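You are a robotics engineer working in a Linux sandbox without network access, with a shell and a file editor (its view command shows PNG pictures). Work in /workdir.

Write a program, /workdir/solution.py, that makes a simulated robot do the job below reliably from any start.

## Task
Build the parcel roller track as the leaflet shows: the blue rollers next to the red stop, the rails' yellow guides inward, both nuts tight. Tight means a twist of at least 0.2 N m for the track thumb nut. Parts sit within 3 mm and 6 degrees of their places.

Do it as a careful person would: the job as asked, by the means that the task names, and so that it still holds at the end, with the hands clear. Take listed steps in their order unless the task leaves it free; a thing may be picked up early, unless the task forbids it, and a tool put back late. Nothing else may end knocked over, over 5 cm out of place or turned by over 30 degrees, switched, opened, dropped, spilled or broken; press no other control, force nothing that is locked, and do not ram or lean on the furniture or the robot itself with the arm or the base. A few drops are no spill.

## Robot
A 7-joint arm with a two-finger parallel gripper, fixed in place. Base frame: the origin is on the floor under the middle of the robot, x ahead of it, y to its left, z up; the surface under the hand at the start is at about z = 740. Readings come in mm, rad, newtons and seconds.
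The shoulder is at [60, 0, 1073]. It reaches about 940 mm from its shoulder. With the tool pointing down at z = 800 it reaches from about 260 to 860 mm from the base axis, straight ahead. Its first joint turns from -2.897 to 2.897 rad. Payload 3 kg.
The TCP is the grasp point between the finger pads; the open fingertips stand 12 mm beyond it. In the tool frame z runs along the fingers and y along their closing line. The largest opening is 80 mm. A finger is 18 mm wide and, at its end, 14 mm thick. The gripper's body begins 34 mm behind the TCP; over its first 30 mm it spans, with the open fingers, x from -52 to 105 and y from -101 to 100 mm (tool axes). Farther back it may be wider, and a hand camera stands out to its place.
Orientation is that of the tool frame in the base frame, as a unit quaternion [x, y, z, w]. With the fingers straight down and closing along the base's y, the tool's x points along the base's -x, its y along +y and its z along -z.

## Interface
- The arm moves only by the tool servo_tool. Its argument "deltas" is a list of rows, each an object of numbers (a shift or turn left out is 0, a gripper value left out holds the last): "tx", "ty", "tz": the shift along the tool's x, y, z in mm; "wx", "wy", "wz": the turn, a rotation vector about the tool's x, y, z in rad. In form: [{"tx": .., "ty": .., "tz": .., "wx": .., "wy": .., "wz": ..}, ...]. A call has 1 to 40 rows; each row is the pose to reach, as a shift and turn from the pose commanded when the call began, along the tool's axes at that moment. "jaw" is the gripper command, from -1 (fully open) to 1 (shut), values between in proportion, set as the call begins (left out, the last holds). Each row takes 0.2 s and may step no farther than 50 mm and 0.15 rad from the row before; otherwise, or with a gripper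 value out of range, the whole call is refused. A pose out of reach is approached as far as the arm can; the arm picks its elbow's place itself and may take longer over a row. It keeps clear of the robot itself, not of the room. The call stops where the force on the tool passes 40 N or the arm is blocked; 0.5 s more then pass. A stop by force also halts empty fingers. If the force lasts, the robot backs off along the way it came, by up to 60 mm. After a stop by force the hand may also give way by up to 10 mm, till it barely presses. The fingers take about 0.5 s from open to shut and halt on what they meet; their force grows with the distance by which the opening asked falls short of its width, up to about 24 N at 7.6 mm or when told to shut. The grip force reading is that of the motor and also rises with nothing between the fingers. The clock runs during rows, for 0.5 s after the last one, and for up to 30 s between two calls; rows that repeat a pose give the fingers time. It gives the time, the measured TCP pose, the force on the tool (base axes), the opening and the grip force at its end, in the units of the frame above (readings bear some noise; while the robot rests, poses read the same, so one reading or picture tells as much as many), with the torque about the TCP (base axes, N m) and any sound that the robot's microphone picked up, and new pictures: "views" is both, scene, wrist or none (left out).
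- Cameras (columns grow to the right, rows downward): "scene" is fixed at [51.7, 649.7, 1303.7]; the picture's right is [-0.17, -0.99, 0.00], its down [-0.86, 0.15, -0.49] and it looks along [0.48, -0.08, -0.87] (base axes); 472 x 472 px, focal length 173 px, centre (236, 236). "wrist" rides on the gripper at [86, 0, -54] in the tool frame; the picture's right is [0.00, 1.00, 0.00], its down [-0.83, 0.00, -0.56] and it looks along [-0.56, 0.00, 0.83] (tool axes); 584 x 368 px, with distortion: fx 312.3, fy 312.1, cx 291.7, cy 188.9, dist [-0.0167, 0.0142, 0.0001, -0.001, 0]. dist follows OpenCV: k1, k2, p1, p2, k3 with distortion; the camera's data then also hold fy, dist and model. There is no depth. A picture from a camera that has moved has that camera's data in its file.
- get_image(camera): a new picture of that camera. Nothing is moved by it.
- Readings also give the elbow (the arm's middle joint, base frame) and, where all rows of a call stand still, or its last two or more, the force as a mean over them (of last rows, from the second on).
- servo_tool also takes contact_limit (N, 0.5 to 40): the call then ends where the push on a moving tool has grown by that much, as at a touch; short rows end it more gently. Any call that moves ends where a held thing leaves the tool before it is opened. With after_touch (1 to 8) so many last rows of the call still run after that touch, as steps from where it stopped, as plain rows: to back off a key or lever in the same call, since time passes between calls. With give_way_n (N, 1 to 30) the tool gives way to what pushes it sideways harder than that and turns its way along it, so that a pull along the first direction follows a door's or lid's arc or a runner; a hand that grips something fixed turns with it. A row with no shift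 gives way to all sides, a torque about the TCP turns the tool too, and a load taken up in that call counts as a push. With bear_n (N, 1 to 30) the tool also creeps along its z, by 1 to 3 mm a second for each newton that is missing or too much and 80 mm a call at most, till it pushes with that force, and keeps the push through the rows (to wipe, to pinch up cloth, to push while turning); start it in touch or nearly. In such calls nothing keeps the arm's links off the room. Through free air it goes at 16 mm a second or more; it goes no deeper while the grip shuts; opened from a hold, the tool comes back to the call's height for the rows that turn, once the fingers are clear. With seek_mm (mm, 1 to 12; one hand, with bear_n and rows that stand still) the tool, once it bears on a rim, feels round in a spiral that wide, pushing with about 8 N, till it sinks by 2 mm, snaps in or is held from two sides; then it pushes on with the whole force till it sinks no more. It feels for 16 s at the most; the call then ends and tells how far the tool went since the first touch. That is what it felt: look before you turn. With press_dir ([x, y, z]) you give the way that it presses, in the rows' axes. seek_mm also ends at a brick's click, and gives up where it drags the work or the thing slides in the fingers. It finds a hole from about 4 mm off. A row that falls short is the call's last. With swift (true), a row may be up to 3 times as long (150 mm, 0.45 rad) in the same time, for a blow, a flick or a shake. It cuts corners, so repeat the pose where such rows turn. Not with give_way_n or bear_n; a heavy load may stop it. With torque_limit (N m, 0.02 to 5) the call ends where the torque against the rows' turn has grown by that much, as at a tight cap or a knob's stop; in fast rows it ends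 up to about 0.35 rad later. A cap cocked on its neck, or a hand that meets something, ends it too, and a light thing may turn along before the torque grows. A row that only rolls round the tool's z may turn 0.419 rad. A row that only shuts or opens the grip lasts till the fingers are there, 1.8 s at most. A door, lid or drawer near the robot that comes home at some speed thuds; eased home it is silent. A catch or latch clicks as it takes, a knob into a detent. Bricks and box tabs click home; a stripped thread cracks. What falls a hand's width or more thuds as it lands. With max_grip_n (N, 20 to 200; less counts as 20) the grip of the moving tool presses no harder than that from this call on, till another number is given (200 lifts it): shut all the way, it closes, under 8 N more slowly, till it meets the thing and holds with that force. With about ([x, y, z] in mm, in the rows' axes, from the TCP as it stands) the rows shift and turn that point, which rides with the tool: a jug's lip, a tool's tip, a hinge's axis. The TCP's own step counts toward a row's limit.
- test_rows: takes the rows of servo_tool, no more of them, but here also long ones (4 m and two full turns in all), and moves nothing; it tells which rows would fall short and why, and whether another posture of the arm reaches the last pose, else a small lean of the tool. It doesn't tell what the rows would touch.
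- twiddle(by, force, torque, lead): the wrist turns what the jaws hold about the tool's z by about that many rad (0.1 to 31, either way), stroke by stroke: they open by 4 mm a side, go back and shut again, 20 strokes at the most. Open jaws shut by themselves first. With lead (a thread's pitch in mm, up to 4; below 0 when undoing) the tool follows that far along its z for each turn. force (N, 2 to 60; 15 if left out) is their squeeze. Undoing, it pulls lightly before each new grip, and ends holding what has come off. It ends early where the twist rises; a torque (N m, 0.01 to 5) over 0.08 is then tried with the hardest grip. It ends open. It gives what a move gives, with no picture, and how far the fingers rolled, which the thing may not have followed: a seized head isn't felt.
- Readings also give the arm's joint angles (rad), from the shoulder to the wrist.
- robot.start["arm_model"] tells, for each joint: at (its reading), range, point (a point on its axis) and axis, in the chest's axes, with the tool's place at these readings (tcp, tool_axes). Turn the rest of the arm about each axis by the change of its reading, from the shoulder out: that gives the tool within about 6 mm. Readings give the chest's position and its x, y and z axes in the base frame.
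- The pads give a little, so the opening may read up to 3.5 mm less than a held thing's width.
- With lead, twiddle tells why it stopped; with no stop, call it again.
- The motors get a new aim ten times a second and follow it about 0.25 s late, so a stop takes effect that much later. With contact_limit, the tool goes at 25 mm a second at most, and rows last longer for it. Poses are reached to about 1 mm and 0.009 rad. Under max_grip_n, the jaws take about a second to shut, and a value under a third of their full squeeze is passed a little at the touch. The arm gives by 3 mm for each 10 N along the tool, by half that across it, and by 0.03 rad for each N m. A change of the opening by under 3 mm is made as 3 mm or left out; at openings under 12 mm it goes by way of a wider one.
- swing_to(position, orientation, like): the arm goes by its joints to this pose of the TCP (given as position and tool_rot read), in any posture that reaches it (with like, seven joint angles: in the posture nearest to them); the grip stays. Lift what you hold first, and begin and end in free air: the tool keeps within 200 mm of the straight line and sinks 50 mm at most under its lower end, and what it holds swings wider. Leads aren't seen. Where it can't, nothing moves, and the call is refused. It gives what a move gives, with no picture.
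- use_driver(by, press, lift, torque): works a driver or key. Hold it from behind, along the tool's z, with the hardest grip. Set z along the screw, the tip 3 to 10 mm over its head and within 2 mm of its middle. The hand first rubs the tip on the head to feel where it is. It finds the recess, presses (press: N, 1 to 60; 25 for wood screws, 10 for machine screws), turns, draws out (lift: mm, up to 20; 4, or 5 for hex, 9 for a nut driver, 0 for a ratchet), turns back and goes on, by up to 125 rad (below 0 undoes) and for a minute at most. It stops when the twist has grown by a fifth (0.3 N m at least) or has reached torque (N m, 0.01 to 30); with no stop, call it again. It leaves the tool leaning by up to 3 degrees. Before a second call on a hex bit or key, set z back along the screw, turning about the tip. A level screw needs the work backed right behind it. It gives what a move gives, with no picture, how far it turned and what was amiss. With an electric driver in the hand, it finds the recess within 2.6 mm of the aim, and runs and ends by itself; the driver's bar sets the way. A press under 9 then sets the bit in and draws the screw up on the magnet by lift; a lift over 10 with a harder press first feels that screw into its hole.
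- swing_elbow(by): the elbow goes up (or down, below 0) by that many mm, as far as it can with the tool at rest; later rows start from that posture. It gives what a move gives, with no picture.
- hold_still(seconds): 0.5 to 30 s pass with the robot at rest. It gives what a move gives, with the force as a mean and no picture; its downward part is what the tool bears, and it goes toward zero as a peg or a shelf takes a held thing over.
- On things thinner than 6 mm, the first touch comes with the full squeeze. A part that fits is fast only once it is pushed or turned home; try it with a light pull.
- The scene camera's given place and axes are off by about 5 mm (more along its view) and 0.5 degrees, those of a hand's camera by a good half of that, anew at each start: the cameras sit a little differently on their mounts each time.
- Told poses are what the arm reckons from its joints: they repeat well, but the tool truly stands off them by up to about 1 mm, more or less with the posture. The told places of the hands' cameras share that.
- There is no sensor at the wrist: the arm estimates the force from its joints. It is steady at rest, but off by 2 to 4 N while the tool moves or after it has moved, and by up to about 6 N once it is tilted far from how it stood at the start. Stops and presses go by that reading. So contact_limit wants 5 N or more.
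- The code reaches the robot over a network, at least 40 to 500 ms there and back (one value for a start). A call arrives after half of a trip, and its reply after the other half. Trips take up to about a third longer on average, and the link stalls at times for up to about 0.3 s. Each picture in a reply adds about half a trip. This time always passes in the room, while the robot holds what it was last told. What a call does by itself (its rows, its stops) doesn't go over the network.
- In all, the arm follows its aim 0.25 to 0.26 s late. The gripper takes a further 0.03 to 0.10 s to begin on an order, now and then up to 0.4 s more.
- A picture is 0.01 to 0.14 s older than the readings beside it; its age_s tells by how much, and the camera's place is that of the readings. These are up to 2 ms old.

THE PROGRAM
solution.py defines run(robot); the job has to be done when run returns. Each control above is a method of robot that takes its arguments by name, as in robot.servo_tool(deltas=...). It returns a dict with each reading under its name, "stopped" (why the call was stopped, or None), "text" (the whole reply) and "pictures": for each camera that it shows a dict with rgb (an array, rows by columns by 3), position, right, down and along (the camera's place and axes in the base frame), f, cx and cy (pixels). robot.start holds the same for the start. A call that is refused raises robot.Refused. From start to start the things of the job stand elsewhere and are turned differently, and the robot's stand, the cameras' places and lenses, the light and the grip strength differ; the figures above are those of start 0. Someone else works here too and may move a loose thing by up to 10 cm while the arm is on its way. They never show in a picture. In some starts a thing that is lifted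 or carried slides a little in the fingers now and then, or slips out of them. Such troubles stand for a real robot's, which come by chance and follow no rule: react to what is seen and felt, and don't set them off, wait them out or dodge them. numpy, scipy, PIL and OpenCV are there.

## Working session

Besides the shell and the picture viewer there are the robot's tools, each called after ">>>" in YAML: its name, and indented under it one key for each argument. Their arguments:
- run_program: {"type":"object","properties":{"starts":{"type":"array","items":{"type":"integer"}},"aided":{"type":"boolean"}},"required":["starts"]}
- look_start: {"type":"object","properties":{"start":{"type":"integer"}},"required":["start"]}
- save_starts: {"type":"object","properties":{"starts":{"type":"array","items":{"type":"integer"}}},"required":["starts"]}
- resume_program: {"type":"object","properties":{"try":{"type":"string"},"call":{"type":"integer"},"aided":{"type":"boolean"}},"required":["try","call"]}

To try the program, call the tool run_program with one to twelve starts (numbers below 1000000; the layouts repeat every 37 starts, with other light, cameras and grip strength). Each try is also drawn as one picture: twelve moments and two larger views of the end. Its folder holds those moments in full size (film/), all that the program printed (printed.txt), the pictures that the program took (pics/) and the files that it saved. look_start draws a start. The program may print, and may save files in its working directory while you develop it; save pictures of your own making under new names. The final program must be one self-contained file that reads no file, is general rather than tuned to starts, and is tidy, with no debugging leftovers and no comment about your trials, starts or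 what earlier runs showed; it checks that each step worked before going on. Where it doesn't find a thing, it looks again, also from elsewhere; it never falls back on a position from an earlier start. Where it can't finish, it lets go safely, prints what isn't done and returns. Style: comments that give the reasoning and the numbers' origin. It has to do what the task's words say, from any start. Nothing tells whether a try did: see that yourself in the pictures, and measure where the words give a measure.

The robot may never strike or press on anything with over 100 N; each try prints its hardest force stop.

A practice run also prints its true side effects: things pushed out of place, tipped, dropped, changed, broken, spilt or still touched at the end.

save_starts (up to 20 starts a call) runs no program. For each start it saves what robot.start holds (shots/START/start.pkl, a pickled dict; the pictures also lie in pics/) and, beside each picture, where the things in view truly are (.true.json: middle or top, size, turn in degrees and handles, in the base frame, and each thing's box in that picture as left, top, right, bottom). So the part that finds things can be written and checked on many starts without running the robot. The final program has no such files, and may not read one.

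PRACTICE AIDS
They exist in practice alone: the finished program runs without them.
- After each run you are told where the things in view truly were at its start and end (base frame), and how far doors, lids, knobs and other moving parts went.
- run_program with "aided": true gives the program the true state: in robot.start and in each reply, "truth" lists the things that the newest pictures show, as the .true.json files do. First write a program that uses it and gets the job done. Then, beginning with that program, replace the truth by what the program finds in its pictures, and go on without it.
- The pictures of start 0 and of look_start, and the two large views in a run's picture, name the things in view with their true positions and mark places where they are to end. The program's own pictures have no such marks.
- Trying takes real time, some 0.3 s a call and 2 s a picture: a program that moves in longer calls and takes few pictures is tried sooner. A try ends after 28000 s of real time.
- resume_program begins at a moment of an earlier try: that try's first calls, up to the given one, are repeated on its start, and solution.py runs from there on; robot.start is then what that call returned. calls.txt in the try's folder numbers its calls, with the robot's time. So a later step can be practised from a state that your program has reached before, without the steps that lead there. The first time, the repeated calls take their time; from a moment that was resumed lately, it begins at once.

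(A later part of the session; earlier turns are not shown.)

```bash
cd /workdir; cat src/s8_job.py
```

```text
# ---------------------------------------------------------------- choosing grips

HOVER = 45.0                              # from here the camera has a part in the middle of its picture


def crowding(gap):
    """The cost of a narrow gap beside the hand; under 1 mm it would touch."""
    return np.inf if gap < 1 else 3 / min(gap, 10)


def room_along(tools, grip, obstacles):
    gap = np.inf
    for tool in tools:
        if gap > 0:
            gap = min(gap, room(tool, grip.opening, obstacles))
    return gap


def room_to_pick(part, grip, obstacles):
    tool = part.pose @ grip.pose
    gap = room_along([tool, backed(tool, 15), backed(tool, HOVER), shifted(tool, Z * 15)], grip, obstacles)
    if part.kind in ROLLERS and abs(part.bottom - TABLE - part.kind.raised) < 2:      # over their board
        gap = min(gap, apply(tool, hand_shape(grip.opening).corners)[:, 2].min() - part.bottom)
    return gap


def room_to_place(grip, target, obstacles):
    tool = target @ grip.pose
    return room_along([tool, shifted(tool, Z * 15), backed(tool, 30)], grip, obstacles)


def suiting(grip, poses, lean=MOST_LEAN):
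    """Which of a part's poses leave the hand within this lean and off the table, given the grip."""
    ups, heights = poses[:, 2, :3], poses[:, 2, 3]
    lowest = (apply(grip.pose, hand_shape(grip.opening).corners) @ ups.T).min(0) + heights
    return np.flatnonzero((-ups @ grip.pose[:3, 2] > np.cos(lean)) & (lowest > TABLE + 1))


class Planner:
    """Chooses which part to take, by which grip, and where to bring it."""

    def __init__(self, arm, bench):
        self.arm, self.bench = arm, bench
        self.tried = []                   # the tool's poses at all tries to take a part

    def doubt(self, tool):
        """The cost of a pose that has been tried: if the part is still there, that has failed."""
        return sum(1 + 4 * (turn_between(tool, each) < 20 * DEG) for each in self.tried if norm((tool - each)[:3, 3]) < 8)

    def cheapest(self, parts, poses, costs, lean=MOST_LEAN, askew=False):
        """The best part, grip and one of the poses for it, with room for the hand at both ends; or None.
        The costs add up stage by stage, so that the slow checks are made for the best plans only."""
        arm, order, queue = self.arm, count(), []
        obstacles = cache(self.bench.obstacles)

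        def push(cost, *plan):
            if cost < np.inf:
                heappush(queue, (cost, next(order), *plan))

        for part in parts:
            for grip in grabs(part) if askew else grips_of(part.kind):
                if -part.pose[2, :3] @ grip.pose[:3, 2] > np.cos(MOST_LEAN):
                    push(grip.cost, "reach", part, grip, None)
        refusals = 0
        while queue and refusals < 12:
            cost, _, stage, part, grip, target = heappop(queue)
            tool = part.pose @ grip.pose
            if stage == "reach" and len(suiting(grip, poses, lean)):
                push(cost + arm.strain(tool) + self.doubt(tool), "pick", part, grip, None)
            elif stage == "pick":
                cost += crowding(room_to_pick(part, grip, obstacles(part)))
                for k in suiting(grip, poses, lean) if cost < np.inf else ():
                    push(cost + costs[k] + arm.strain(poses[k] @ grip.pose), "place", part, grip, poses[k])
            elif stage == "place":
                push(cost + crowding(room_to_place(grip, target, obstacles(part))), "arm", part, grip, target)
            elif stage == "arm":
                note(f"  plan cost {cost:.2f}", self.bench.local(part.middle), "->", self.bench.local(target[:3, 3]), "width", grip.width, "leans", [round(lean_of(p @ grip.pose) / DEG) for p in (part.pose, target)], "yaws", [round((arm.split(p @ grip.pose)[6] - arm.bearing(p[:3, 3])) / DEG) for p in (part.pose, target)], "room", room_to_pick(part, grip, obstacles(part)), room_to_place(grip, target, obstacles(part)), round(time.process_time()))  #D
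                if cost < 4 or arm.reaches(backed(tool, HOVER), tool, target @ grip.pose):
                    return part, grip, target
                refusals += 1
        return None

    def to_seat(self, parts, seat):
        """There the hand leans by 36 degrees at most, so that the camera sees enough of the frame."""
        poses = self.bench.frame.pose @ seat.pose @ np.array(twins(seat.kind))
        return self.cheapest(parts, poses, np.zeros(len(poses)), 36 * DEG)

    def to_table(self, part):
        """The hand can tip a part by 90 degrees at best. So a fallen one is stood up on the table, or first
        laid on its side if it is upside down. Where there is no room for that, it is moved to where there is."""
        kind, axes = part.kind, part.pose[:3, :3]
        if kind is RAIL:                  # its weight lies so low that it falls onto its plate from up to 65 degrees
            stances = [(turn(X * tilt * DEG), tilt / 10) for tilt in (0, 55, 58)]
        elif kind in ROLLERS:
            stances = [(kind.stance @ twin[:3, :3], 0) for twin in twins(kind)[:9:2]]
        elif axes[2, 2] < -0.7:
            stances = [(turn(axis * tilt * DEG), 0) for axis in (X, Y) for tilt in (-115, 115)]
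        else:                             # blocks and nuts right themselves from up to 24 degrees, the stop from only 10
            tilts = (-15, -10, 10, 15) if kind in (BLOCK, NUT) else ()
            stances = [(kind.stance, 0)] + [(turn(axis * tilt * DEG), abs(tilt) - 9) for axis in (X, Y) for tilt in tilts]
        tipped, costs = self.on_table(part, stances)
        plan = self.cheapest([part], tipped, costs)
        if plan:
            return plan
        tipping = [grip for grip in grips_of(kind) if len(suiting(grip, tipped))]
        moved, costs = self.on_table(part, [(axes, 0)])
        obstacles = self.bench.obstacles(part)
        costs += [self.effort(Part(kind, pose), tipping, obstacles) for pose in moved]
        return self.cheapest([part], moved, costs) or self.cheapest([part], moved, costs, askew=True)

    def effort(self, part, grips, obstacles):
        """The least cost of taking a part by one of these grips; 100 if there is no way."""
        least = 100
        for grip in grips:
            if len(suiting(grip, part.pose[None])) and (cost := grip.cost + self.arm.strain(part.pose @ grip.pose)) < least:
                least = min(least, cost + crowding(room_to_pick(part, grip, obstacles)))
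        return least

    def on_table(self, part, stances):
        """Poses for a part on free spots of the table, and their costs."""
        kind, poses, costs = part.kind, [], []
        spots, space = self.bench.free_spots(part)
        for spot, (stance, cost), yaw in product(spots, stances, all_round(12)):
            poses.append(kind.pose(spot + Z * kind.height(stance), turn(Z * yaw) @ stance))
            free = space[cells(apply(poses[-1], kind.shape.corners))].min()
            costs.append(cost + 200 / free if free > 10 else np.inf)
        return np.array(poses), np.array(costs)

    def detour(self, goal):
        """Poses to pass on the way to a goal, so that a part that slips out can be taken up again."""
        bench, here = self.bench, self.arm.pose
        kind = bench.held.kind
        if kind in ROLLERS:
            # One that falls alongside others lodges between them. So it is drawn off the
            # board lengthwise, and crosses those in the frame before it is turned.
            axis = unit(bench.held.pose[:3, 2] * (1, 1, 0))
            drawn = shifted(here, axis * np.clip(axis @ (goal - here)[:3, 3], -100, 100))
            return [drawn, pose_of(goal[:3, 3], here[:3, :3])] if kind is BLUE else [drawn]
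        if kind not in (BLOCK, NUT):
            return []
        # The fingers can't get a block out of the empty socket, nor a nut from between the rollers and a guide.
        middle, half = ((SOCKET_X, 0), (38, 61)) if kind is BLOCK else ((0, 0), (165, PIN_Y - 4))
        ends = bench.local([here[:3, 3], goal[:3, 3]])
        corners = [np.r_[middle + np.add(half, 7) * signs, ends[1, 2]] for signs in product((-1, 1), repeat=2)]

        def length(via):
            way = np.vstack([np.linspace(a, b, 30) for a, b in zip([ends[0], *via], [*via, ends[1]])])[:, :2]
            over = (np.abs(way[1:] - middle) < half).all(1)
            return np.linalg.norm(np.diff(way, axis=0), axis=1) @ (1 + 20 * over)

        via = min((via for number in range(3) for via in permutations(corners, number)), key=length)
        turns = self.arm.between(here, goal, 10, 0.02)
        return [pose_of(apply(bench.frame.pose, corner), turns[len(turns) * (k + 1) // (len(via) + 1)][:3, :3])
                for k, corner in enumerate(via)]


# ---------------------------------------------------------------- the job

TWIST = 0.4                               # N m as the arm reads it, which may be up to 0.2 more than the nut gets


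class Fitter:
    """Takes parts from the table and puts them into their seats."""

    def __init__(self, arm, bench):
        self.arm, self.bench, self.planner = arm, bench, Planner(arm, bench)
        self.grip = self.origin = None    # how the held part was taken, and where it was then

    def pick(self, part, grip):
        arm, bench = self.arm, self.bench
        before = part.middle
        self.planner.tried.append(part.pose @ grip.pose)
        bench.travel(backed(part.pose @ grip.pose, HOVER), opening=grip.opening, picture=True)
        # Someone may have moved it, or put a block beside it, while the arm was on its way.
        view, part.score = bench.view(), 0
        gone = bench.review(view)
        bench.scan(view, [BLOCK] if part.kind is BLOCK else [], before, 150)
        note("  hover", part.middle - before, part.score, gone and "GONE")  #D
        if part.score == 0:
            bench.loose = [other for other in bench.loose if other is not part]
            gone.append(part)
        for other in gone:
            bench.hunt(other.kind, other.middle)
        if gone or room_to_pick(part, grip, bench.obstacles(part)) < 0.5:
            raise Trouble("things are no longer where they were")
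        tool = part.pose @ grip.pose
        arm.move(backed(tool, 16))
        arm.settle(backed(tool, 16), 0.7)
        met = arm.go(tool, contact_limit=7) and norm((arm.pose - tool)[:3, 3]) > 2
        if not met:
            arm.jaws(0)
        note("  shut", met, arm.width, apply(inverse(tool), arm.pose[:3, 3]))  #D
        if met or not grip.width - grip.give < arm.width < grip.width + 2:
            self.let_go(grip.opening)
            bench.seek_anew(part)
            raise Trouble("the fingers did not get hold of the part")
        # The pads centre the part and square it; along their faces it stays as it stood.
        drift = inverse(arm.pose) @ tool
        bench.hold = pose_of(drift[:3, 3] * (1, 0, 1), turn(turn_vector(drift[:3, :3]) * Y)) @ inverse(grip.pose)
        bench.held, arm.gripping = part, arm.width
        self.grip, self.origin = grip, part.pose
        bench.loose.remove(part)
        # Out of the frame it is lifted gently at first. No part weighs over 5 N; more means that it is caught.
        if bench.frame.distance(part.skin).min() < 20 and arm.go(shifted(arm.pose, Z * 10), contact_limit=12):
            self.let_go(grip.opening)
            bench.find_frame_again()
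            bench.hunt(part.kind, part.middle)
            raise Trouble("the part is caught on something")

    def let_go(self, opening):
        """Opens the jaws and draws the fingers back along their length."""
        self.bench.held = None
        self.arm.jaws(opening)
        self.arm.go(backed(self.arm.pose, HOVER), picture=True)

    def check_hold(self, view):
        """Fits the part as it sits in the fingers, where it may have slid down."""
        bench, part, tool = self.bench, self.bench.held, self.arm.pose
        bench.screened(view, *bench.bodies())
        closing = tool[:3, 1]
        axes = np.c_[unit(np.cross(closing, Z)), closing, np.cross(unit(np.cross(closing, Z)), closing)]
        # A small part's distance from the camera is too vague to tell a shift along the pads from a slide.
        spread = (0.04 if part.kind.radius < 30 else 1, 0.1, 2, 0.003, 0.03, 0.006)
        best, surest = None, 0.45
        for slide in (0, 2.5, 5, 8, 12):
            guess = shifted(tool @ bench.hold, -Z * slide)
            pose = fit([view], part.shape, guess, spread, apply(inverse(guess), tool[:3, 3]), axes, (6, 4, 3, 2, 1.5, 1))
            support = view.support(part.shape, pose)[0]
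            if support > surest + 0.05:
                best, surest = pose, support
            if surest > 0.75:
                break
        was = tool @ bench.hold; note("  in hand", *(["NONE"] if best is None else [axes.T @ (apply(best, part.kind.middle) - apply(was, part.kind.middle)), axes.T @ turn_vector(best[:3, :3] @ was[:3, :3].T) / DEG]), surest)  #D
        if best is not None:
            bench.hold = inverse(tool) @ best

    def check_frame(self, view):
        """Fits the frame in the same picture as the part, so that the arm's own error drops out.
        Returns whether it is there."""
        bench, frame = self.bench, self.bench.frame
        pivot = bench.local(self.arm.pose[:3, 3])
        pose = fit([bench.screened(view, frame)], frame.shape, frame.pose, (1, 1, 0.03, 0, 0, 0.0005), pivot)
        support, shown = view.support(frame.shape, pose)
        note("  frame", bench.local(apply(pose, pivot)) - pivot, (heading(pose[:3, 0]) - heading(frame.pose[:3, 0])) / DEG, support, shown)  #D
        if support > 0.6:
            frame.pose = pose
        return support > 0.45

    def insert(self, seat, place):
        """Lowers the held part into its seat."""
        arm, bench = self.arm, self.bench

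        def tool_at(height):
            return shifted(bench.frame.pose @ place @ inverse(bench.hold), Z * height)

        bench.travel(*self.planner.detour(tool_at(seat.entry + 8)), tool_at(seat.entry + 8), picture=True)
        for attempt in range(4):
            view = bench.view()
            self.check_hold(view)
            if not self.check_frame(view) and attempt == 0:
                bench.find_frame_again()
                bench.travel(tool_at(seat.entry + 8), picture=True)
                continue
            arm.settle(tool_at(seat.entry + 2), 0.35 if seat.kind in (RAIL, NUT) else 0.55)
            home = tool_at(seat.thread)[2, 3]
            if arm.sink(home + 2.5, contact_limit=10):        # it has met a rim: feel round for the way in
                note("  blocked", arm.pose[2, 3] - home, np.array(arm.reply["contact_force"]))  #D
                arm.servo([arm.pose] * 5, bear_n=10, seek_mm=3, press_dir=list(-arm.pose[2, :3]))
            reached = arm.press(home - 2)
            note("  down", (arm.pose - tool_at(seat.thread))[:3, 3], np.array(arm.reply["contact_force"]))  #D
            if reached < home + 2.5:      # on a rim it would stand at least 5 higher
                return
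            arm.move(shifted(arm.pose, Z * (seat.entry + 8)), tool_at(seat.entry + 8), picture=True)
        raise Trouble("the part does not go into its seat")

    def put_down(self, target):
        """Sets the held part down, and looks how it has come to rest."""
        arm, bench, part, grip = self.arm, self.bench, self.bench.held, self.grip
        bench.travel(shifted(target @ inverse(bench.hold), Z * 15), picture=True)
        self.check_hold(bench.view())
        # The grip stays as planned, since there may be just room for that; only a slide is made up for.
        tool = target @ grip.pose
        sunk = Part(part.kind, target).bottom - Part(part.kind, tool @ bench.hold).bottom
        arm.move(shifted(tool, Z * (sunk + 4)))
        arm.press(tool[2, 3] + max(sunk, 0))
        self.let_go(grip.opening)
        bench.hunt(part.kind, apply(target, part.kind.middle))

    def inspect(self, seat):
        """Looks whether the part just released sits in its seat. The tilt of a long one shows only from the side."""
        bench, kind = self.bench, seat.kind
        views = [bench.view()]
        part = Part(kind, bench.frame.pose @ shifted(seat.pose, Z * seat.thread))
        if kind is not BLOCK:
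            across = heading(part.pose[:3, 1 if kind is RAIL else 0]) - self.arm.bearing(part.middle)
            views.append(bench.look(part.middle, 150 + kind.radius / 2, wrapped(across, np.pi) / DEG))
        for look_again in (False, True):
            if look_again:                # the frame stands loose, and may have been pushed
                bench.find_frame_again()
            views = [bench.screened(view) for view in views]
            part = refined(views, Part(kind, bench.frame.pose @ shifted(seat.pose, Z * seat.thread)), 1.5, new=False)
            if part.score < 0.6:
                part = polished(views, part, new=False)
            note("  inspect", part.score, getattr(part, "info", None))  #D
            if part.score > 0.45 and seat.admit(part, bench.frame):
                return
        bench.hunt(kind, part.middle)

    def advance(self, seat):
        """Does the next thing that brings a part nearer to this seat."""
        bench, planner = self.bench, self.planner
        parts = [part for part in bench.loose if part.kind is seat.kind]
        if not parts:
            bench.survey()
            bench.hunt(seat.kind, bench.frame.middle)
            if seat.kind in bench.missing():
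                raise GiveUp(f"no {seat.kind.name} is to be found")
            return
        for part in parts:
            if seat.admit(part, bench.frame):         # it has fallen right into place
                bench.loose.remove(part)
                return
        # What has fallen on or against the frame goes first, before it is built in.
        fallen = [part for part in parts if bench.frame.distance(part.skin).min() < 15]
        for group in [fallen, [part for part in parts if part not in fallen]]:
            if plan := planner.to_seat(group, seat):
                part, grip, target = plan
                place = inverse(bench.frame.pose) @ target
                self.pick(part, grip)
                self.insert(seat, place)
                self.let_go(grip.opening)
                self.inspect(seat)
                return
            for part in group:
                if plan := planner.to_table(part):
                    self.pick(*plan[:2])
                    self.put_down(plan[2])
                    return
        for part in parts:                # perhaps it does not lie as it seemed to
            bench.seek_anew(part)
        raise Trouble("the fingers find no way to take the part")

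    def tighten(self, seat):
        """Runs a nut down its stud until the twist is reached, and looks that it has come down to the rail."""
        arm, bench = self.arm, self.bench

        def tool_at(yaw):                 # the pads on the upper 12 mm, which is the head
            return pose_of(apply(bench.frame.pose @ seat.pose, Z * (31 + seat.thread)), facing(yaw))

        bench.travel(backed(tool_at(arm.bearing(seat.part.middle)), 25), opening=38)
        for _ in range(5):                # a call makes about 3 turns of the 6.4
            arm.settle(tool_at(arm.split(arm.pose)[6]), 0.5)
            rolled, twist = arm.screw(TWIST + 0.1)
            seat.thread = max(0, seat.thread - rolled / (2 * np.pi))
            if twist >= TWIST:
                break
        self.let_go(40)
        bench.find_frame_again()          # the strokes make it creep by up to 3 mm
        seat.thread, seat.part = 0, None
        self.inspect(seat)
        seat.tight = twist >= TWIST and bool(seat.part) and seat.thread < 2.5

    def fill(self, seat):
        arm, bench = self.arm, self.bench
        for _ in range(16):
            try:
                if bench.held:            # something went wrong on the way: start afresh
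                    self.put_down(self.origin)
                elif seat.part:
                    self.tighten(seat)
                else:
                    self.advance(seat)
            except Slipped as trouble:
                print(f"{seat.name}: {trouble}")
                part, bench.held = bench.held, None
                place = apply(arm.pose @ bench.hold, part.kind.middle)
                note("  DROP", part.kind.name, bench.local(place))  #D
                bench.hunt(part.kind, place)
            except Trouble as trouble:
                print(f"{seat.name}: {trouble}")
                note("  TROUBLE", trouble)  #D
            if seat.done:
                return
        raise GiveUp(f"{seat.name}: too many tries")

    def withdraw(self):
        """Puts back what the hand still holds, and lifts it well clear of everything."""
        arm, bench = self.arm, self.bench
        try:
            if bench.held:
                self.put_down(self.origin)
        except Trouble as trouble:
            print(f"Putting the part back: {trouble}")
        if bench.held and arm.gripping:   # let it down where it is, till it touches
            arm.gripping = 0.0
            arm.sink(TABLE + 14, contact_limit=7)
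            self.let_go(self.grip.opening)
        arm.go(shifted(arm.pose, Z * max(0, TABLE + 220 - arm.pose[2, 3])))


def run(robot):
    seats = leaflet_steps()
    arm = Arm(robot)
    bench = Bench(arm, seats)
    fitter = Fitter(arm, bench)
    try:
        bench.find_frame()
        bench.find_leaflet()
        bench.survey()
        for seat in seats:
            note(seat.name, arm.reply["time_s"], round(time.process_time()))  #D
            fitter.fill(seat)
    except (GiveUp, robot.Refused) as reason:
        note("NOT DONE", reason)  #D
        print(f"Stopping: {reason}")
    fitter.withdraw()
    undone = [seat.name for seat in seats if not seat.done]
    print("Not done: " + "; ".join(undone) if undone else "The track is built and both nuts are tight.")
```

```bash
cd /workdir; cat src/s4_search.py src/s6_grips.py
```

```text
# ---------------------------------------------------------------- finding parts

class Part:
    def __init__(self, kind, pose, score=1.0):
        self.kind, self.shape, self.pose = kind, kind.shape, pose
        self.score = score                # how well the pictures bore this pose out

    @property
    def middle(self):
        return apply(self.pose, self.kind.middle)

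    @property
    def core(self):
        return apply(self.pose, self.kind.core)

    @property
    def skin(self):
        return apply(self.pose, self.shape.skin)

    @property
    def bottom(self):
        return apply(self.pose, self.shape.corners)[:, 2].min()

    def distance(self, points):
        return self.shape.distance(apply(inverse(self.pose), np.atleast_2d(points)))


def edge_scores(view, kind, axes, middles, slack):
    """For a part turned this way at each of many places: how much of its outline has an edge close by."""
    scores = np.zeros(len(middles))
    tiles = np.rint(middles[:, :2] / 80) @ (1, 1000)          # within a tile the same edges show
    for tile in np.unique(tiles):
        places = middles[tiles == tile]
        sample = places.mean(0)
        points, tangents = kind.shape.outline(kind.pose(sample, axes), view.eye)
        points, tangents = (each[::1 + len(each) // 120] @ axes.T for each in (points - kind.middle, tangents))
        along = view.project(sample + points + tangents) - view.project(sample + points)
        bins = np.rint(np.arctan2(along[:, 0], -along[:, 1]) / (np.pi / 8)).astype(int) % 8
        edges = view.edge_map(int(np.ceil(slack * view.focal[0] / norm(sample - view.eye))))
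        column, row = view.whole(view.project(places[:, None] + points))
        scores[tiles == tile] = edges[bins, row, column].sum(1) / max(1, len(points))
    return scores


def standing_guesses(view, kind, near, within):
    """Rough poses in which a part, standing as it is laid out, has its colour and its edges where the picture has."""
    colour = view.coloured(kind.colour) & view.open
    pixels = np.argwhere(colour[::2, ::2])[:, ::-1] * 2
    if len(pixels) == 0:
        return []
    spots = view.land(pixels, TABLE + kind.raised + kind.height(kind.stance))
    # A part that spans under 18 px can't be told from others.
    keep = np.linalg.norm(spots - view.eye, axis=1) < min(kind.radius * view.focal[0] / 9, 900)
    if near is not None:
        keep &= np.linalg.norm((spots - near)[:, :2], axis=1) < within
    spots = spots[keep][np.unique(np.rint(spots[keep, :2] / (1.4 * kind.slack)), axis=0, return_index=True)[1]]
    likely = np.where(view.open, colour, 0.6)
    likely[[0, -1]] = likely[:, [0, -1]] = 0.6
    found = []
    for yaw in np.arange(0, kind.period + 1e-6, 2 * kind.slack / kind.radius):
        axes = turn(Z * yaw) @ kind.stance
        share = view.read(likely, view.project(spots[:, None] + (kind.core - kind.middle) @ axes.T)).mean(1)
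        middles = spots[share > 0.76]
        scores = edge_scores(view, kind, axes, middles, kind.slack)
        found += [Part(kind, kind.pose(middle, axes), score) for middle, score in zip(middles, scores) if score > 0.4]
    return found


def unexplained(view, kind, bodies):
    """The pixels of a kind's colour that no known body accounts for. A leaflet's paper is much like cream."""
    colour = np.uint8(view.coloured(kind.colour) & view.open)
    for body in bodies:
        if body.kind in (kind, LEAFLET):
            colour[cv2.dilate(view.silhouette(body.shape, body.pose), np.ones((7, 7))) > 0] = 0
    if kind is STEEL:                     # its colour is also that of any edge on the table
        return colour > 0
    _, patches, sizes, _ = cv2.connectedComponentsWithStats(colour)
    largest = (2.5 * kind.radius * view.focal[0] / (view.eye[2] - TABLE - 50)) ** 2
    return (patches > 0) & (sizes[:, cv2.CC_STAT_AREA] < largest)[patches]


def carved(views, kind, bodies, grid, reach, doubt):
    """Where on a grid a part's middle may be: two pictures show its colour there. And where the rest of
    it may be, up to so many cells from there: no picture, or with doubt one at most, shows another colour."""
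    pixels = [view.project(grid) for view in views]
    coloured = np.array([view.read(view.coloured(kind.colour), at) & view.inside(at) for view, at in zip(views, pixels)])
    fresh = np.array([view.read(unexplained(view, kind, bodies), at) for view, at in zip(views, pixels)])
    middles = (coloured.sum(0) > 1) & ((coloured & fresh).sum(0) > 1 - doubt)
    close = maximum_filter(middles, 2 * reach + 1)
    against, witnesses = np.zeros((2, *close.shape), int)
    for view, at, has_colour in zip(views, pixels, coloured):
        shown = view.shows(grid[close])
        generous = cv2.dilate(np.uint8(view.coloured(kind.colour)), np.ones((7, 7)))
        against[close] += shown & (view.read(generous, at[close]) == 0)
        witnesses[close] += shown & has_colour[close]
    possible = close & (against <= doubt)
    return middles & possible & (witnesses > 1), possible


def fallen_guesses(views, kind, bodies, near, doubt):
    """Rough poses of a part that may lie any way up and on top of others, from pictures of several sides."""
    slack, span = max(kind.slack, 2), kind.radius + 100
    cell = 1.4 * slack
    border = int(kind.radius / cell) + 2
    grid = np.moveaxis(np.mgrid[-span:span:cell, -span:span:cell, cell / 2:100:cell], 0, -1) + (*near[:2], TABLE)
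    starts, possible = (np.pad(each, border) for each in carved(views, kind, bodies, grid, border, doubt))
    size, strides = possible.shape, possible.strides
    starts, possible = np.flatnonzero(starts), possible.ravel()
    fallen_guesses.n = len(starts)  #D

    def holding(cells, offsets):
        """Those of the cells round which all the offsets may be inside the part."""
        for step in np.rint(offsets / cell).astype(int) @ strides:
            cells = cells[possible[cells + step]]
        return cells

    def stepped(reach):
        """Angles all round, right angles among them, so fine that points this far out miss by the slack at most."""
        return all_round(4 * max(1, round(np.pi * reach / slack / 4)))

    core = kind.core - kind.middle
    spine = np.unique(np.outer(core @ kind.axis, kind.axis), axis=0)
    girth = np.linalg.norm(np.cross(kind.shape.corners - kind.middle, kind.axis), axis=1).max()
    along_x = np.array([np.roll(kind.axis, k) for k in range(3)])     # takes the part's axis to x
    found = []
    for rise in wrapped(stepped(kind.radius)):
        if not -np.pi / 2 * (kind.period != np.pi) - 1e-6 < rise < np.pi / 2 + 1e-6:
            continue                      # what looks the same from both ends need only point upward
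        for yaw in stepped(kind.radius * np.cos(rise)):
            aimed = turn(Z * yaw) @ turn(-Y * rise)
            on_spine = holding(starts, spine @ (aimed @ along_x).T)
            for spin in (stepped(girth) if kind.shape.boxes else [0]) if len(on_spine) else []:
                axes = aimed @ turn(X * spin) @ along_x
                cells = np.unravel_index(holding(on_spine, core @ axes.T), size)
                middles = grid[tuple(np.array(cells) - border)]
                middles = middles[middles[:, 2] > TABLE + kind.height(axes) - 1.5 * slack]
                if len(middles):
                    scores = np.mean([edge_scores(view, kind, axes, middles, slack) for view in views], axis=0)
                    found += [Part(kind, kind.pose(middles[k], axes), scores[k]) for k in np.argsort(-scores)[:3]]
    return found


def sheen(view, roller):
    """Steel has the table's colour, but its brightness runs in streaks along the tube: this
    is the share of the brightness' variance that lies across it."""
    across = unit(np.cross(roller.pose[:3, 2], view.eye - roller.middle))
    offsets = np.mgrid[-10:11:2, -42:43:6].transpose(1, 2, 0)
    points = roller.middle + offsets @ np.array([across, roller.pose[:3, 2]])
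    shown = view.shows(points.reshape(-1, 3)).reshape(points.shape[:2]).all(0)
    if shown.sum() < 5:
        return 0.0
    bright = view.read(view.tones[..., 2], view.project(points[:, shown]))
    return float(bright.mean(1).var() / (bright.var() + 0.003))


def footness(view, pose):
    """For a stop thought to lie in this pose: above zero if its foot is indeed there. The faint bend
    between chamfer and face shows 2.6 mm beyond the end's strong edge at the foot, and 1.6 at the top."""
    points = [[(7 * np.sign(pose[2, 0]), y, z) for z in np.arange(-4, 6, 0.1)] for y in range(-20, 21)]
    strip = cv2.remap(view.rgb, np.float32(view.project(apply(pose, points))), None, cv2.INTER_CUBIC)
    profile = np.log(strip.mean(0) + 4)
    edge = np.linalg.norm(np.diff(profile[:60], axis=0), axis=1).argmax()
    chamfer, either, face = profile[edge + np.array([12, 21, 31])]
    return norm(either - face) - norm(either - chamfer)


def filling(view, part):
    """The share of a part's inner points in sight that have its colour."""
    return view.read(view.coloured(part.kind.colour), view.project(part.core[view.shows(part.core)])).mean()


def likeness(view, part, new=True):
    """How well the picture bears out a part at this pose, from 0 to 1: its edges are there, and
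    its colour fills its silhouette without going on around it. None if too little of it would show."""
    # A roller's thin black caps and shiny axle blur its edges.
    support, shown = view.support(part.shape, part.pose, 1.4 if part.kind in ROLLERS else 0.8)
    shown /= max(1, len(part.shape.outline(part.pose, view.eye)[0]))
    if shown < 0.4 or not view.shows(part.core).any():
        return None
    colour, fill = view.coloured(part.kind.colour), filling(view, part)
    body = view.silhouette(part.shape, part.pose)
    ring = (cv2.dilate(body, np.ones((11, 11))) > cv2.dilate(body, np.ones((5, 5)))) & view.open
    spill = colour[ring].mean() if ring.any() else 0.0
    if part.kind is STEEL:
        fill, spill = fill * sheen(view, part) if new else 1.0, 0.0
    elif not new:                         # a face in the shade may take on the frame's green
        fill += 0.35
    part.info = getattr(part, "info", []) + [(round(support, 2), round(fill, 2), round(spill, 2), round(shown, 2))]  #D
    return support * min(1.0, fill / 0.8) * min(1.0, 1.2 - spill) * min(1.0, 0.5 + 0.6 * shown)


def refined(views, part, slack, new=True):
    """The part fitted to the pictures, from a pose within about slack of the true one.
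    One picture alone doesn't tell height or tilt, so then these stay as they are."""
    kind, tilt = part.kind, slack / part.kind.radius
    if len(views) == 1:
        spread = (slack, slack, 0, 0, 0, tilt)
    else:
        spread = (slack, slack, slack, tilt, tilt, tilt)
    reach = slack * views[0].focal[0] / norm(part.middle - views[0].eye)
    reaches = [max(1.0, reach * share) for share in (1.3, 1, 0.7, 0.5, 0.3, 0.2)]
    better = Part(kind, fit(views, kind.shape, part.pose, spread, kind.middle, reaches=reaches))
    scores = [score for score in (likeness(view, better, new) for view in views) if score is not None]
    better.score = np.mean(scores) if 2 * len(scores) > len(views) else 0.0
    return better


def plausibility(part, bodies):
    """0 for a part that would be sunk in the table or a known body, 1 for one that rests
    on them; one that doesn't may still lie on something unknown."""
    skin = part.skin
    gaps = np.min([skin[:, 2] - TABLE] + [body.distance(skin) for body in bodies
                                          if norm(body.middle - part.middle) < body.kind.radius + part.kind.radius], axis=0)
    return 0.0 if np.mean(gaps < -1.5) > 0.02 else 1.0 if gaps.min() < 2.5 else 0.85


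def fitted(views, rough):
    """Fits the likeliest of the rough guesses, passing over those close to one already tried."""
    if not rough:
        return []
    kind = rough[0].kind
    rough = sorted(rough, key=lambda part: -part.score)
    marks = np.array([apply(part.pose, [kind.middle, kind.core[0], kind.shape.corners[-1]]) for part in rough])
    waiting, tried = np.ones(len(rough), bool), []
    while waiting.any() and len(tried) < 40:
        k = waiting.argmax()
        tried.append(refined(views, rough[k], kind.slack + len(views) // 2))
        waiting &= np.linalg.norm(marks - marks[k], axis=2).max(1) > 3 * kind.slack
        if tried[-1].score > 0.8 and len(views) == 1:
            waiting &= tried[-1].distance(marks[:, 0]) > 3
    return tried


def distinct(ranked, enough):
    """Those that score enough and don't overlap one ranked before them."""
    found = []
    for part in ranked:
        if part.score > enough and all(other.distance(part.core).min() > 2 for other in found):
            found.append(part)
    return found


def polished(views, part, new=True):
    """Edges that run close together catch each other's points, so the fit is
    begun anew from all round, and with the part laid flat on its nearest face."""
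    kind, up = part.kind, part.pose[2, :3]
    face = np.where(np.abs(up) == np.abs(up).max(), np.sign(up), 0)
    if not kind.shape.boxes and face[2] == 0:
        face = unit(up * (1, 1, 0))
    flat = part.pose[:3, :3] @ turn(np.cross(face, up)) if len(views) > 1 else part.pose[:3, :3]
    starts = [kind.pose(part.middle + side * kind.slack * way, axes)
              for way, axes in zip((X, Y, Z)[:1 + len(views)], (part.pose[:3, :3], flat, flat)) for side in (-1, 1)]
    return max([part] + [refined(views, Part(kind, start), 1.5, new) for start in starts], key=lambda each: each.score)


def search(view, kind, near=None, within=0, enough=0.68):
    """The parts of a kind that the picture shows standing as they are laid out, the surest first."""
    tried = fitted([view], standing_guesses(view, kind, near, within))
    return distinct(sorted(tried, key=lambda part: -part.score), enough)


def search_fallen(views, kind, bodies, near, doubt):
    """Those that pictures from several sides show round a place, in any pose."""
    def ranked(parts):
        """Of two poses that both fit, the one that accounts for more edges is right: the other hides some."""
        for part in parts:
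            part.score *= plausibility(part, bodies)
        return sorted(parts, key=lambda part: -part.score * np.sqrt(
            sum(len(view.outline(part.shape, part.pose)[0]) for view in views)))

    tried = ranked(fitted(views, fallen_guesses(views, kind, bodies, near, doubt)))
    best = [refined(views, part, 1) for part in tried[:4] + distinct(tried, 0.45)[1:4] if part.score > 0.4]
    search_fallen.tried = tried = ranked([polished(views, part) for part in best])
    return distinct(tried, 0.6)


def calibration(views, told, guess):
    """The camera's mount and the frame's pose that fit pictures taken with open fingers."""
    def unknowns(x):
        mount = nudged(told, x[:6])
        for view in views:
            view.pose = view.tool @ mount
        return mount, nudged(guess, np.r_[x[6:9], 0, 0, x[9]])

    def residuals(x):
        _, pose = unknowns(x)
        return np.concatenate([misfit(view, each, pose) for view, each in zip(views, on_frame)]
                              + [misfit(view, each, view.tool) for view, each in zip(views, on_pads)])

    x, pads = np.zeros(10), pad_shape()
    for reach in (10, 8, 6, 5, 4, 3, 3, 5, 4, 3, 2, 2, 1.5, 1, 1):
        _, pose = unknowns(x)
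        on_frame = [view.match(FRAME.shape, pose, reach) for view in views]
        on_pads = [view.match(pads, view.tool, reach) for view in views] if x.any() and reach < 6 else []
        x = solve(residuals, x, np.array([3, 3, 3, 0.01, 0.01, 0.01, 5, 5, 0.1, 0.03]), reach)
    return unknowns(x)


# ---------------------------------------------------------------- grips and seats

class Grip:
    def __init__(self, pose, width, cost, give=3.5):
        self.pose, self.width, self.cost = pose, width, cost      # the tool's pose in the part's coordinates
        self.give = give                  # how far under the width the jaws may shut on the part

    @property
    def opening(self):
        """3.5 mm to spare on each side; to under 12 mm the jaws would go by way of a wider opening."""
        return max(round(self.width) + 7, 13)

    def clears(self, points):
        return hand_shape(self.opening).distance(apply(inverse(self.pose), points)).min() > 1.5


def pinches(kind, closing, width, anchors, cost=0.0, top=Z, within=180):
    """The grips that close along one axis of a part, coming from within so many degrees of its top, in steps
    of 5 round that axis. Each anchor is a point for the pads to cover, how far the tips pass it, and a cost."""
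    grips = []
    for (anchor, past, extra), angle, flip in product(anchors, range(-within, min(within + 1, 180), 5), (1, -1)):
        y, z = flip * closing, turn(closing * angle * DEG) @ -top
        grips.append(Grip(pose_of(anchor - z * (12 - past), np.c_[np.cross(y, z), y, z]), width, cost + extra))
    return [grip for grip in grips if grip.clears(kind.shape.corners)]


@cache
def grips_of(kind):
    if kind is BLOCK:
        # By its top, 8 deep leaves the tips 4 over the wall, and 6 lifts the palm over the stop.
        # The anchors beside the middle are for one that lies, or stands close to something.
        top = [((0, 0, 18), 4, 0), ((0, 0, 19), 3, 0.7)]
        places = [(aside, z, past) for aside in (-1, 0, 1) for z in (18, 12, 6) for past in (4, 2)]
        return (pinches(kind, X, 20, top + [((0, 4 * y, z), past, 3.5 - past / 2) for y, z, past in places])
                + pinches(kind, Y, 12, top + [((6 * x, 0, z), past, 3.5 - past / 2) for x, z, past in places], cost=1.2)
                + pinches(kind, Z, 22, [((0, y, 11), 4, 0) for y in (-3, 3)], cost=4, top=Y))
    if kind in ROLLERS:                   # 6 past the axis keeps the tips over the socket
        tube = [((0, 0, z), past, abs(z) / 8 + (6 - past) ** 2 / 4) for z in (0, -12, 12, -28, 28) for past in (6, 4, 2)]
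        axle = [((0, 0, z), 4, 12) for z in (-61.5, 61.5)]    # for one at the edge of the arm's reach
        return [grip for spin in np.arange(-20, 21, 5) * DEG for width, anchors, within in ((26, tube, 55), (5.8, axle, 25))
                for grip in pinches(kind, level(spin), width, anchors, top=level(spin + 90 * DEG), within=within)]
    if kind is STOP:                      # 13 deep keeps the tips over the blue roller
        return (pinches(kind, X, 14, [((0, y, z), 6, abs(y) / 10 + (55 - z) / 8) for y in (0, -22, 22) for z in (55, 32, 9)])
                + pinches(kind, Y, 60, [((x, 0, z), 4, (52 - z) / 20) for x in (-4, 0, 4) for z in (52, 32)], cost=1.5)
                + pinches(kind, Z, 62, [((x, y, 31), 4, 0) for x in (-2, 2) for y in (-20, 0, 20)], cost=3, top=X))
    if kind is RAIL:                      # by the guide, just beside the stud; lying on the guide, by the plate
        places = [(side * x, past, (x - 16) / 10 + (6 - past) / 2) for x in (16, 22, 28, 40) for side in (-1, 1) for past in (6, 3)]
        return (pinches(kind, Y, 4, [((x, -23, 16.6), past, cost) for x, past, cost in places], within=30)
                + pinches(kind, Z, 4, [((x, 4, 2), past, cost) for x, past, cost in places], cost=2, top=Y, within=30))
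    return [grip for spin in all_round(24)[:12]               # the nut by its head; upside down, by its shank
            for width, z, cost in ((27, 26, 0), (18, 9, 2))
            for grip in pinches(kind, level(spin), width, [((0, 0, z), 5, 0)], cost)]


def grabs(part):
    """Grips from above that are askew to a part and hold it by its edges, to lift it out of a tight place."""
    kind, grips = part.kind, []
    surface = kind.shape.surface(1.5) - kind.middle
    ahead = heading(part.pose[:3, :3] @ kind.axis)
    for yaw, pitch, roll in product(ahead + all_round(24), (-30, -15, 0, 15, 30), (-24, -12, 0, 12, 24)):
        axes = part.pose[:3, :3].T @ facing(yaw, pitch * DEG) @ turn(X * roll * DEG)
        turned = surface @ axes
        for aside in np.linspace(-1, 1, 7) * min(0.45 * kind.radius, 40):
            points = turned[np.abs(turned[:, 0] - aside) < 9] - X * aside
            for depth in (7, 11, 16) if len(points) else ():
                tips = points[:, 2].min() + depth
                between = points[points[:, 2] < tips]
                low, high = between[:, 1].min(), between[:, 1].max()
                # Both pads have to touch well inside their rims, and within 30 degrees of opposite each other.
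                inner = between[(np.abs(between[:, 0]) < 6) & (between[:, 2] < tips - 3)]
                left, right = inner[inner[:, 1] < low + 1.2], inner[inner[:, 1] > high - 1.2]
                skew = angle_between(right.mean(0) - left.mean(0), Y) / DEG if len(left) and len(right) else 90
                if skew < 30 and high - low < 70:
                    pose = pose_of(kind.middle + axes @ (aside, (low + high) / 2, tips - 12), axes)
                    cost = 15 * abs(aside) / kind.radius + 30 / depth + skew / 5 + (high - low) / 10
                    grips.append(Grip(pose, high - low, cost, give=0.7 * (high - low)))
    return [grip for grip in grips if grip.clears(kind.shape.skin)]


@cache
def twins(kind):
    """The turns of a part that leave it as it was."""
    if kind in ROLLERS:
        return [pose_of(axes=turn(Y * flip) @ turn(Z * spin * DEG)) for flip in (0, np.pi) for spin in range(-20, 21, 5)]
    return [pose_of(axes=turn(Z * angle)) for angle in all_round({RAIL: 1, NUT: 24}.get(kind, 2))]


THREAD = 6.4                              # how high over the rail a nut rests on its stud before it is turned


class Seat:
    """Where a part belongs, in the frame's coordinates."""

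    def __init__(self, name, kind, place, entry, axes=UPRIGHT):
        self.name, self.kind, self.pose = name, kind, pose_of(place, axes)
        self.entry = entry                # from how far above that it may meet something
        self.thread = THREAD if kind is NUT else 0.0  # how far it still has to be screwed down
        self.part = None
        self.tight = kind is not NUT

    @property
    def done(self):
        return bool(self.part) and self.tight

    def admit(self, part, frame):
        """Counts a part as seated if it sits here; a little stricter than the task's 3 mm and 6 degrees."""
        kind, off = self.kind, inverse(frame.pose @ self.pose) @ part.pose
        shift = apply(off, kind.middle) - kind.middle
        thread = np.clip(shift[2], 0, THREAD) if kind is NUT else 0.0
        if kind.shape.boxes:
            angle = min(turn_between(off, twin) for twin in twins(kind))
        else:                             # round parts may have any spin
            angle = min(angle_between(off[:3, 2], twin[:3, 2]) for twin in twins(kind))
        if norm(shift) < 20: note("  off seat", shift, angle / DEG)  #D
        # A nut that stands upright this close to the stud's axis can only be on the stud.
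        if norm((shift - Z * thread) * (0.3, 0.3, 1) if kind is NUT else shift) < 2.5 and angle < 5 * DEG:
            self.part, self.thread = part, thread
        return self.part is part


def leaflet_steps():
    """The seats in the leaflet's order. Within a step the middle comes first: there the choice of grips
    is smallest, and no steel roller has to pass over another. The near rail goes on last, because
    it would be in the palm's way when the other is taken from beside the frame."""
    walls = (("far", 1), ("near", -1))
    seats = [Seat(f"block at {x} in the {wall} wall", BLOCK, (x, side * POCKET_Y, 20), 10)
             for wall, side in walls for x in sorted(STATIONS, key=abs)]
    seats += [Seat(f"{kind.name} at {x}", kind, (x, 0, 37), 8, LEVEL)
              for kind, stations in ((STEEL, (0, -50, -100)), (BLUE, (50, 100))) for x in stations]
    seats += [Seat("red stop", STOP, (SOCKET_X, 0, 6), 22)]
    seats += [Seat(f"{wall} rail", RAIL, (0, side * PIN_Y, BOSS_TOP), 16, turn(Z * (1 - side) * np.pi / 2))
              for wall, side in walls]
    return seats + [Seat(f"{wall} nut", NUT, (0, side * PIN_Y, BOSS_TOP + 4), 12) for wall, side in walls]
```

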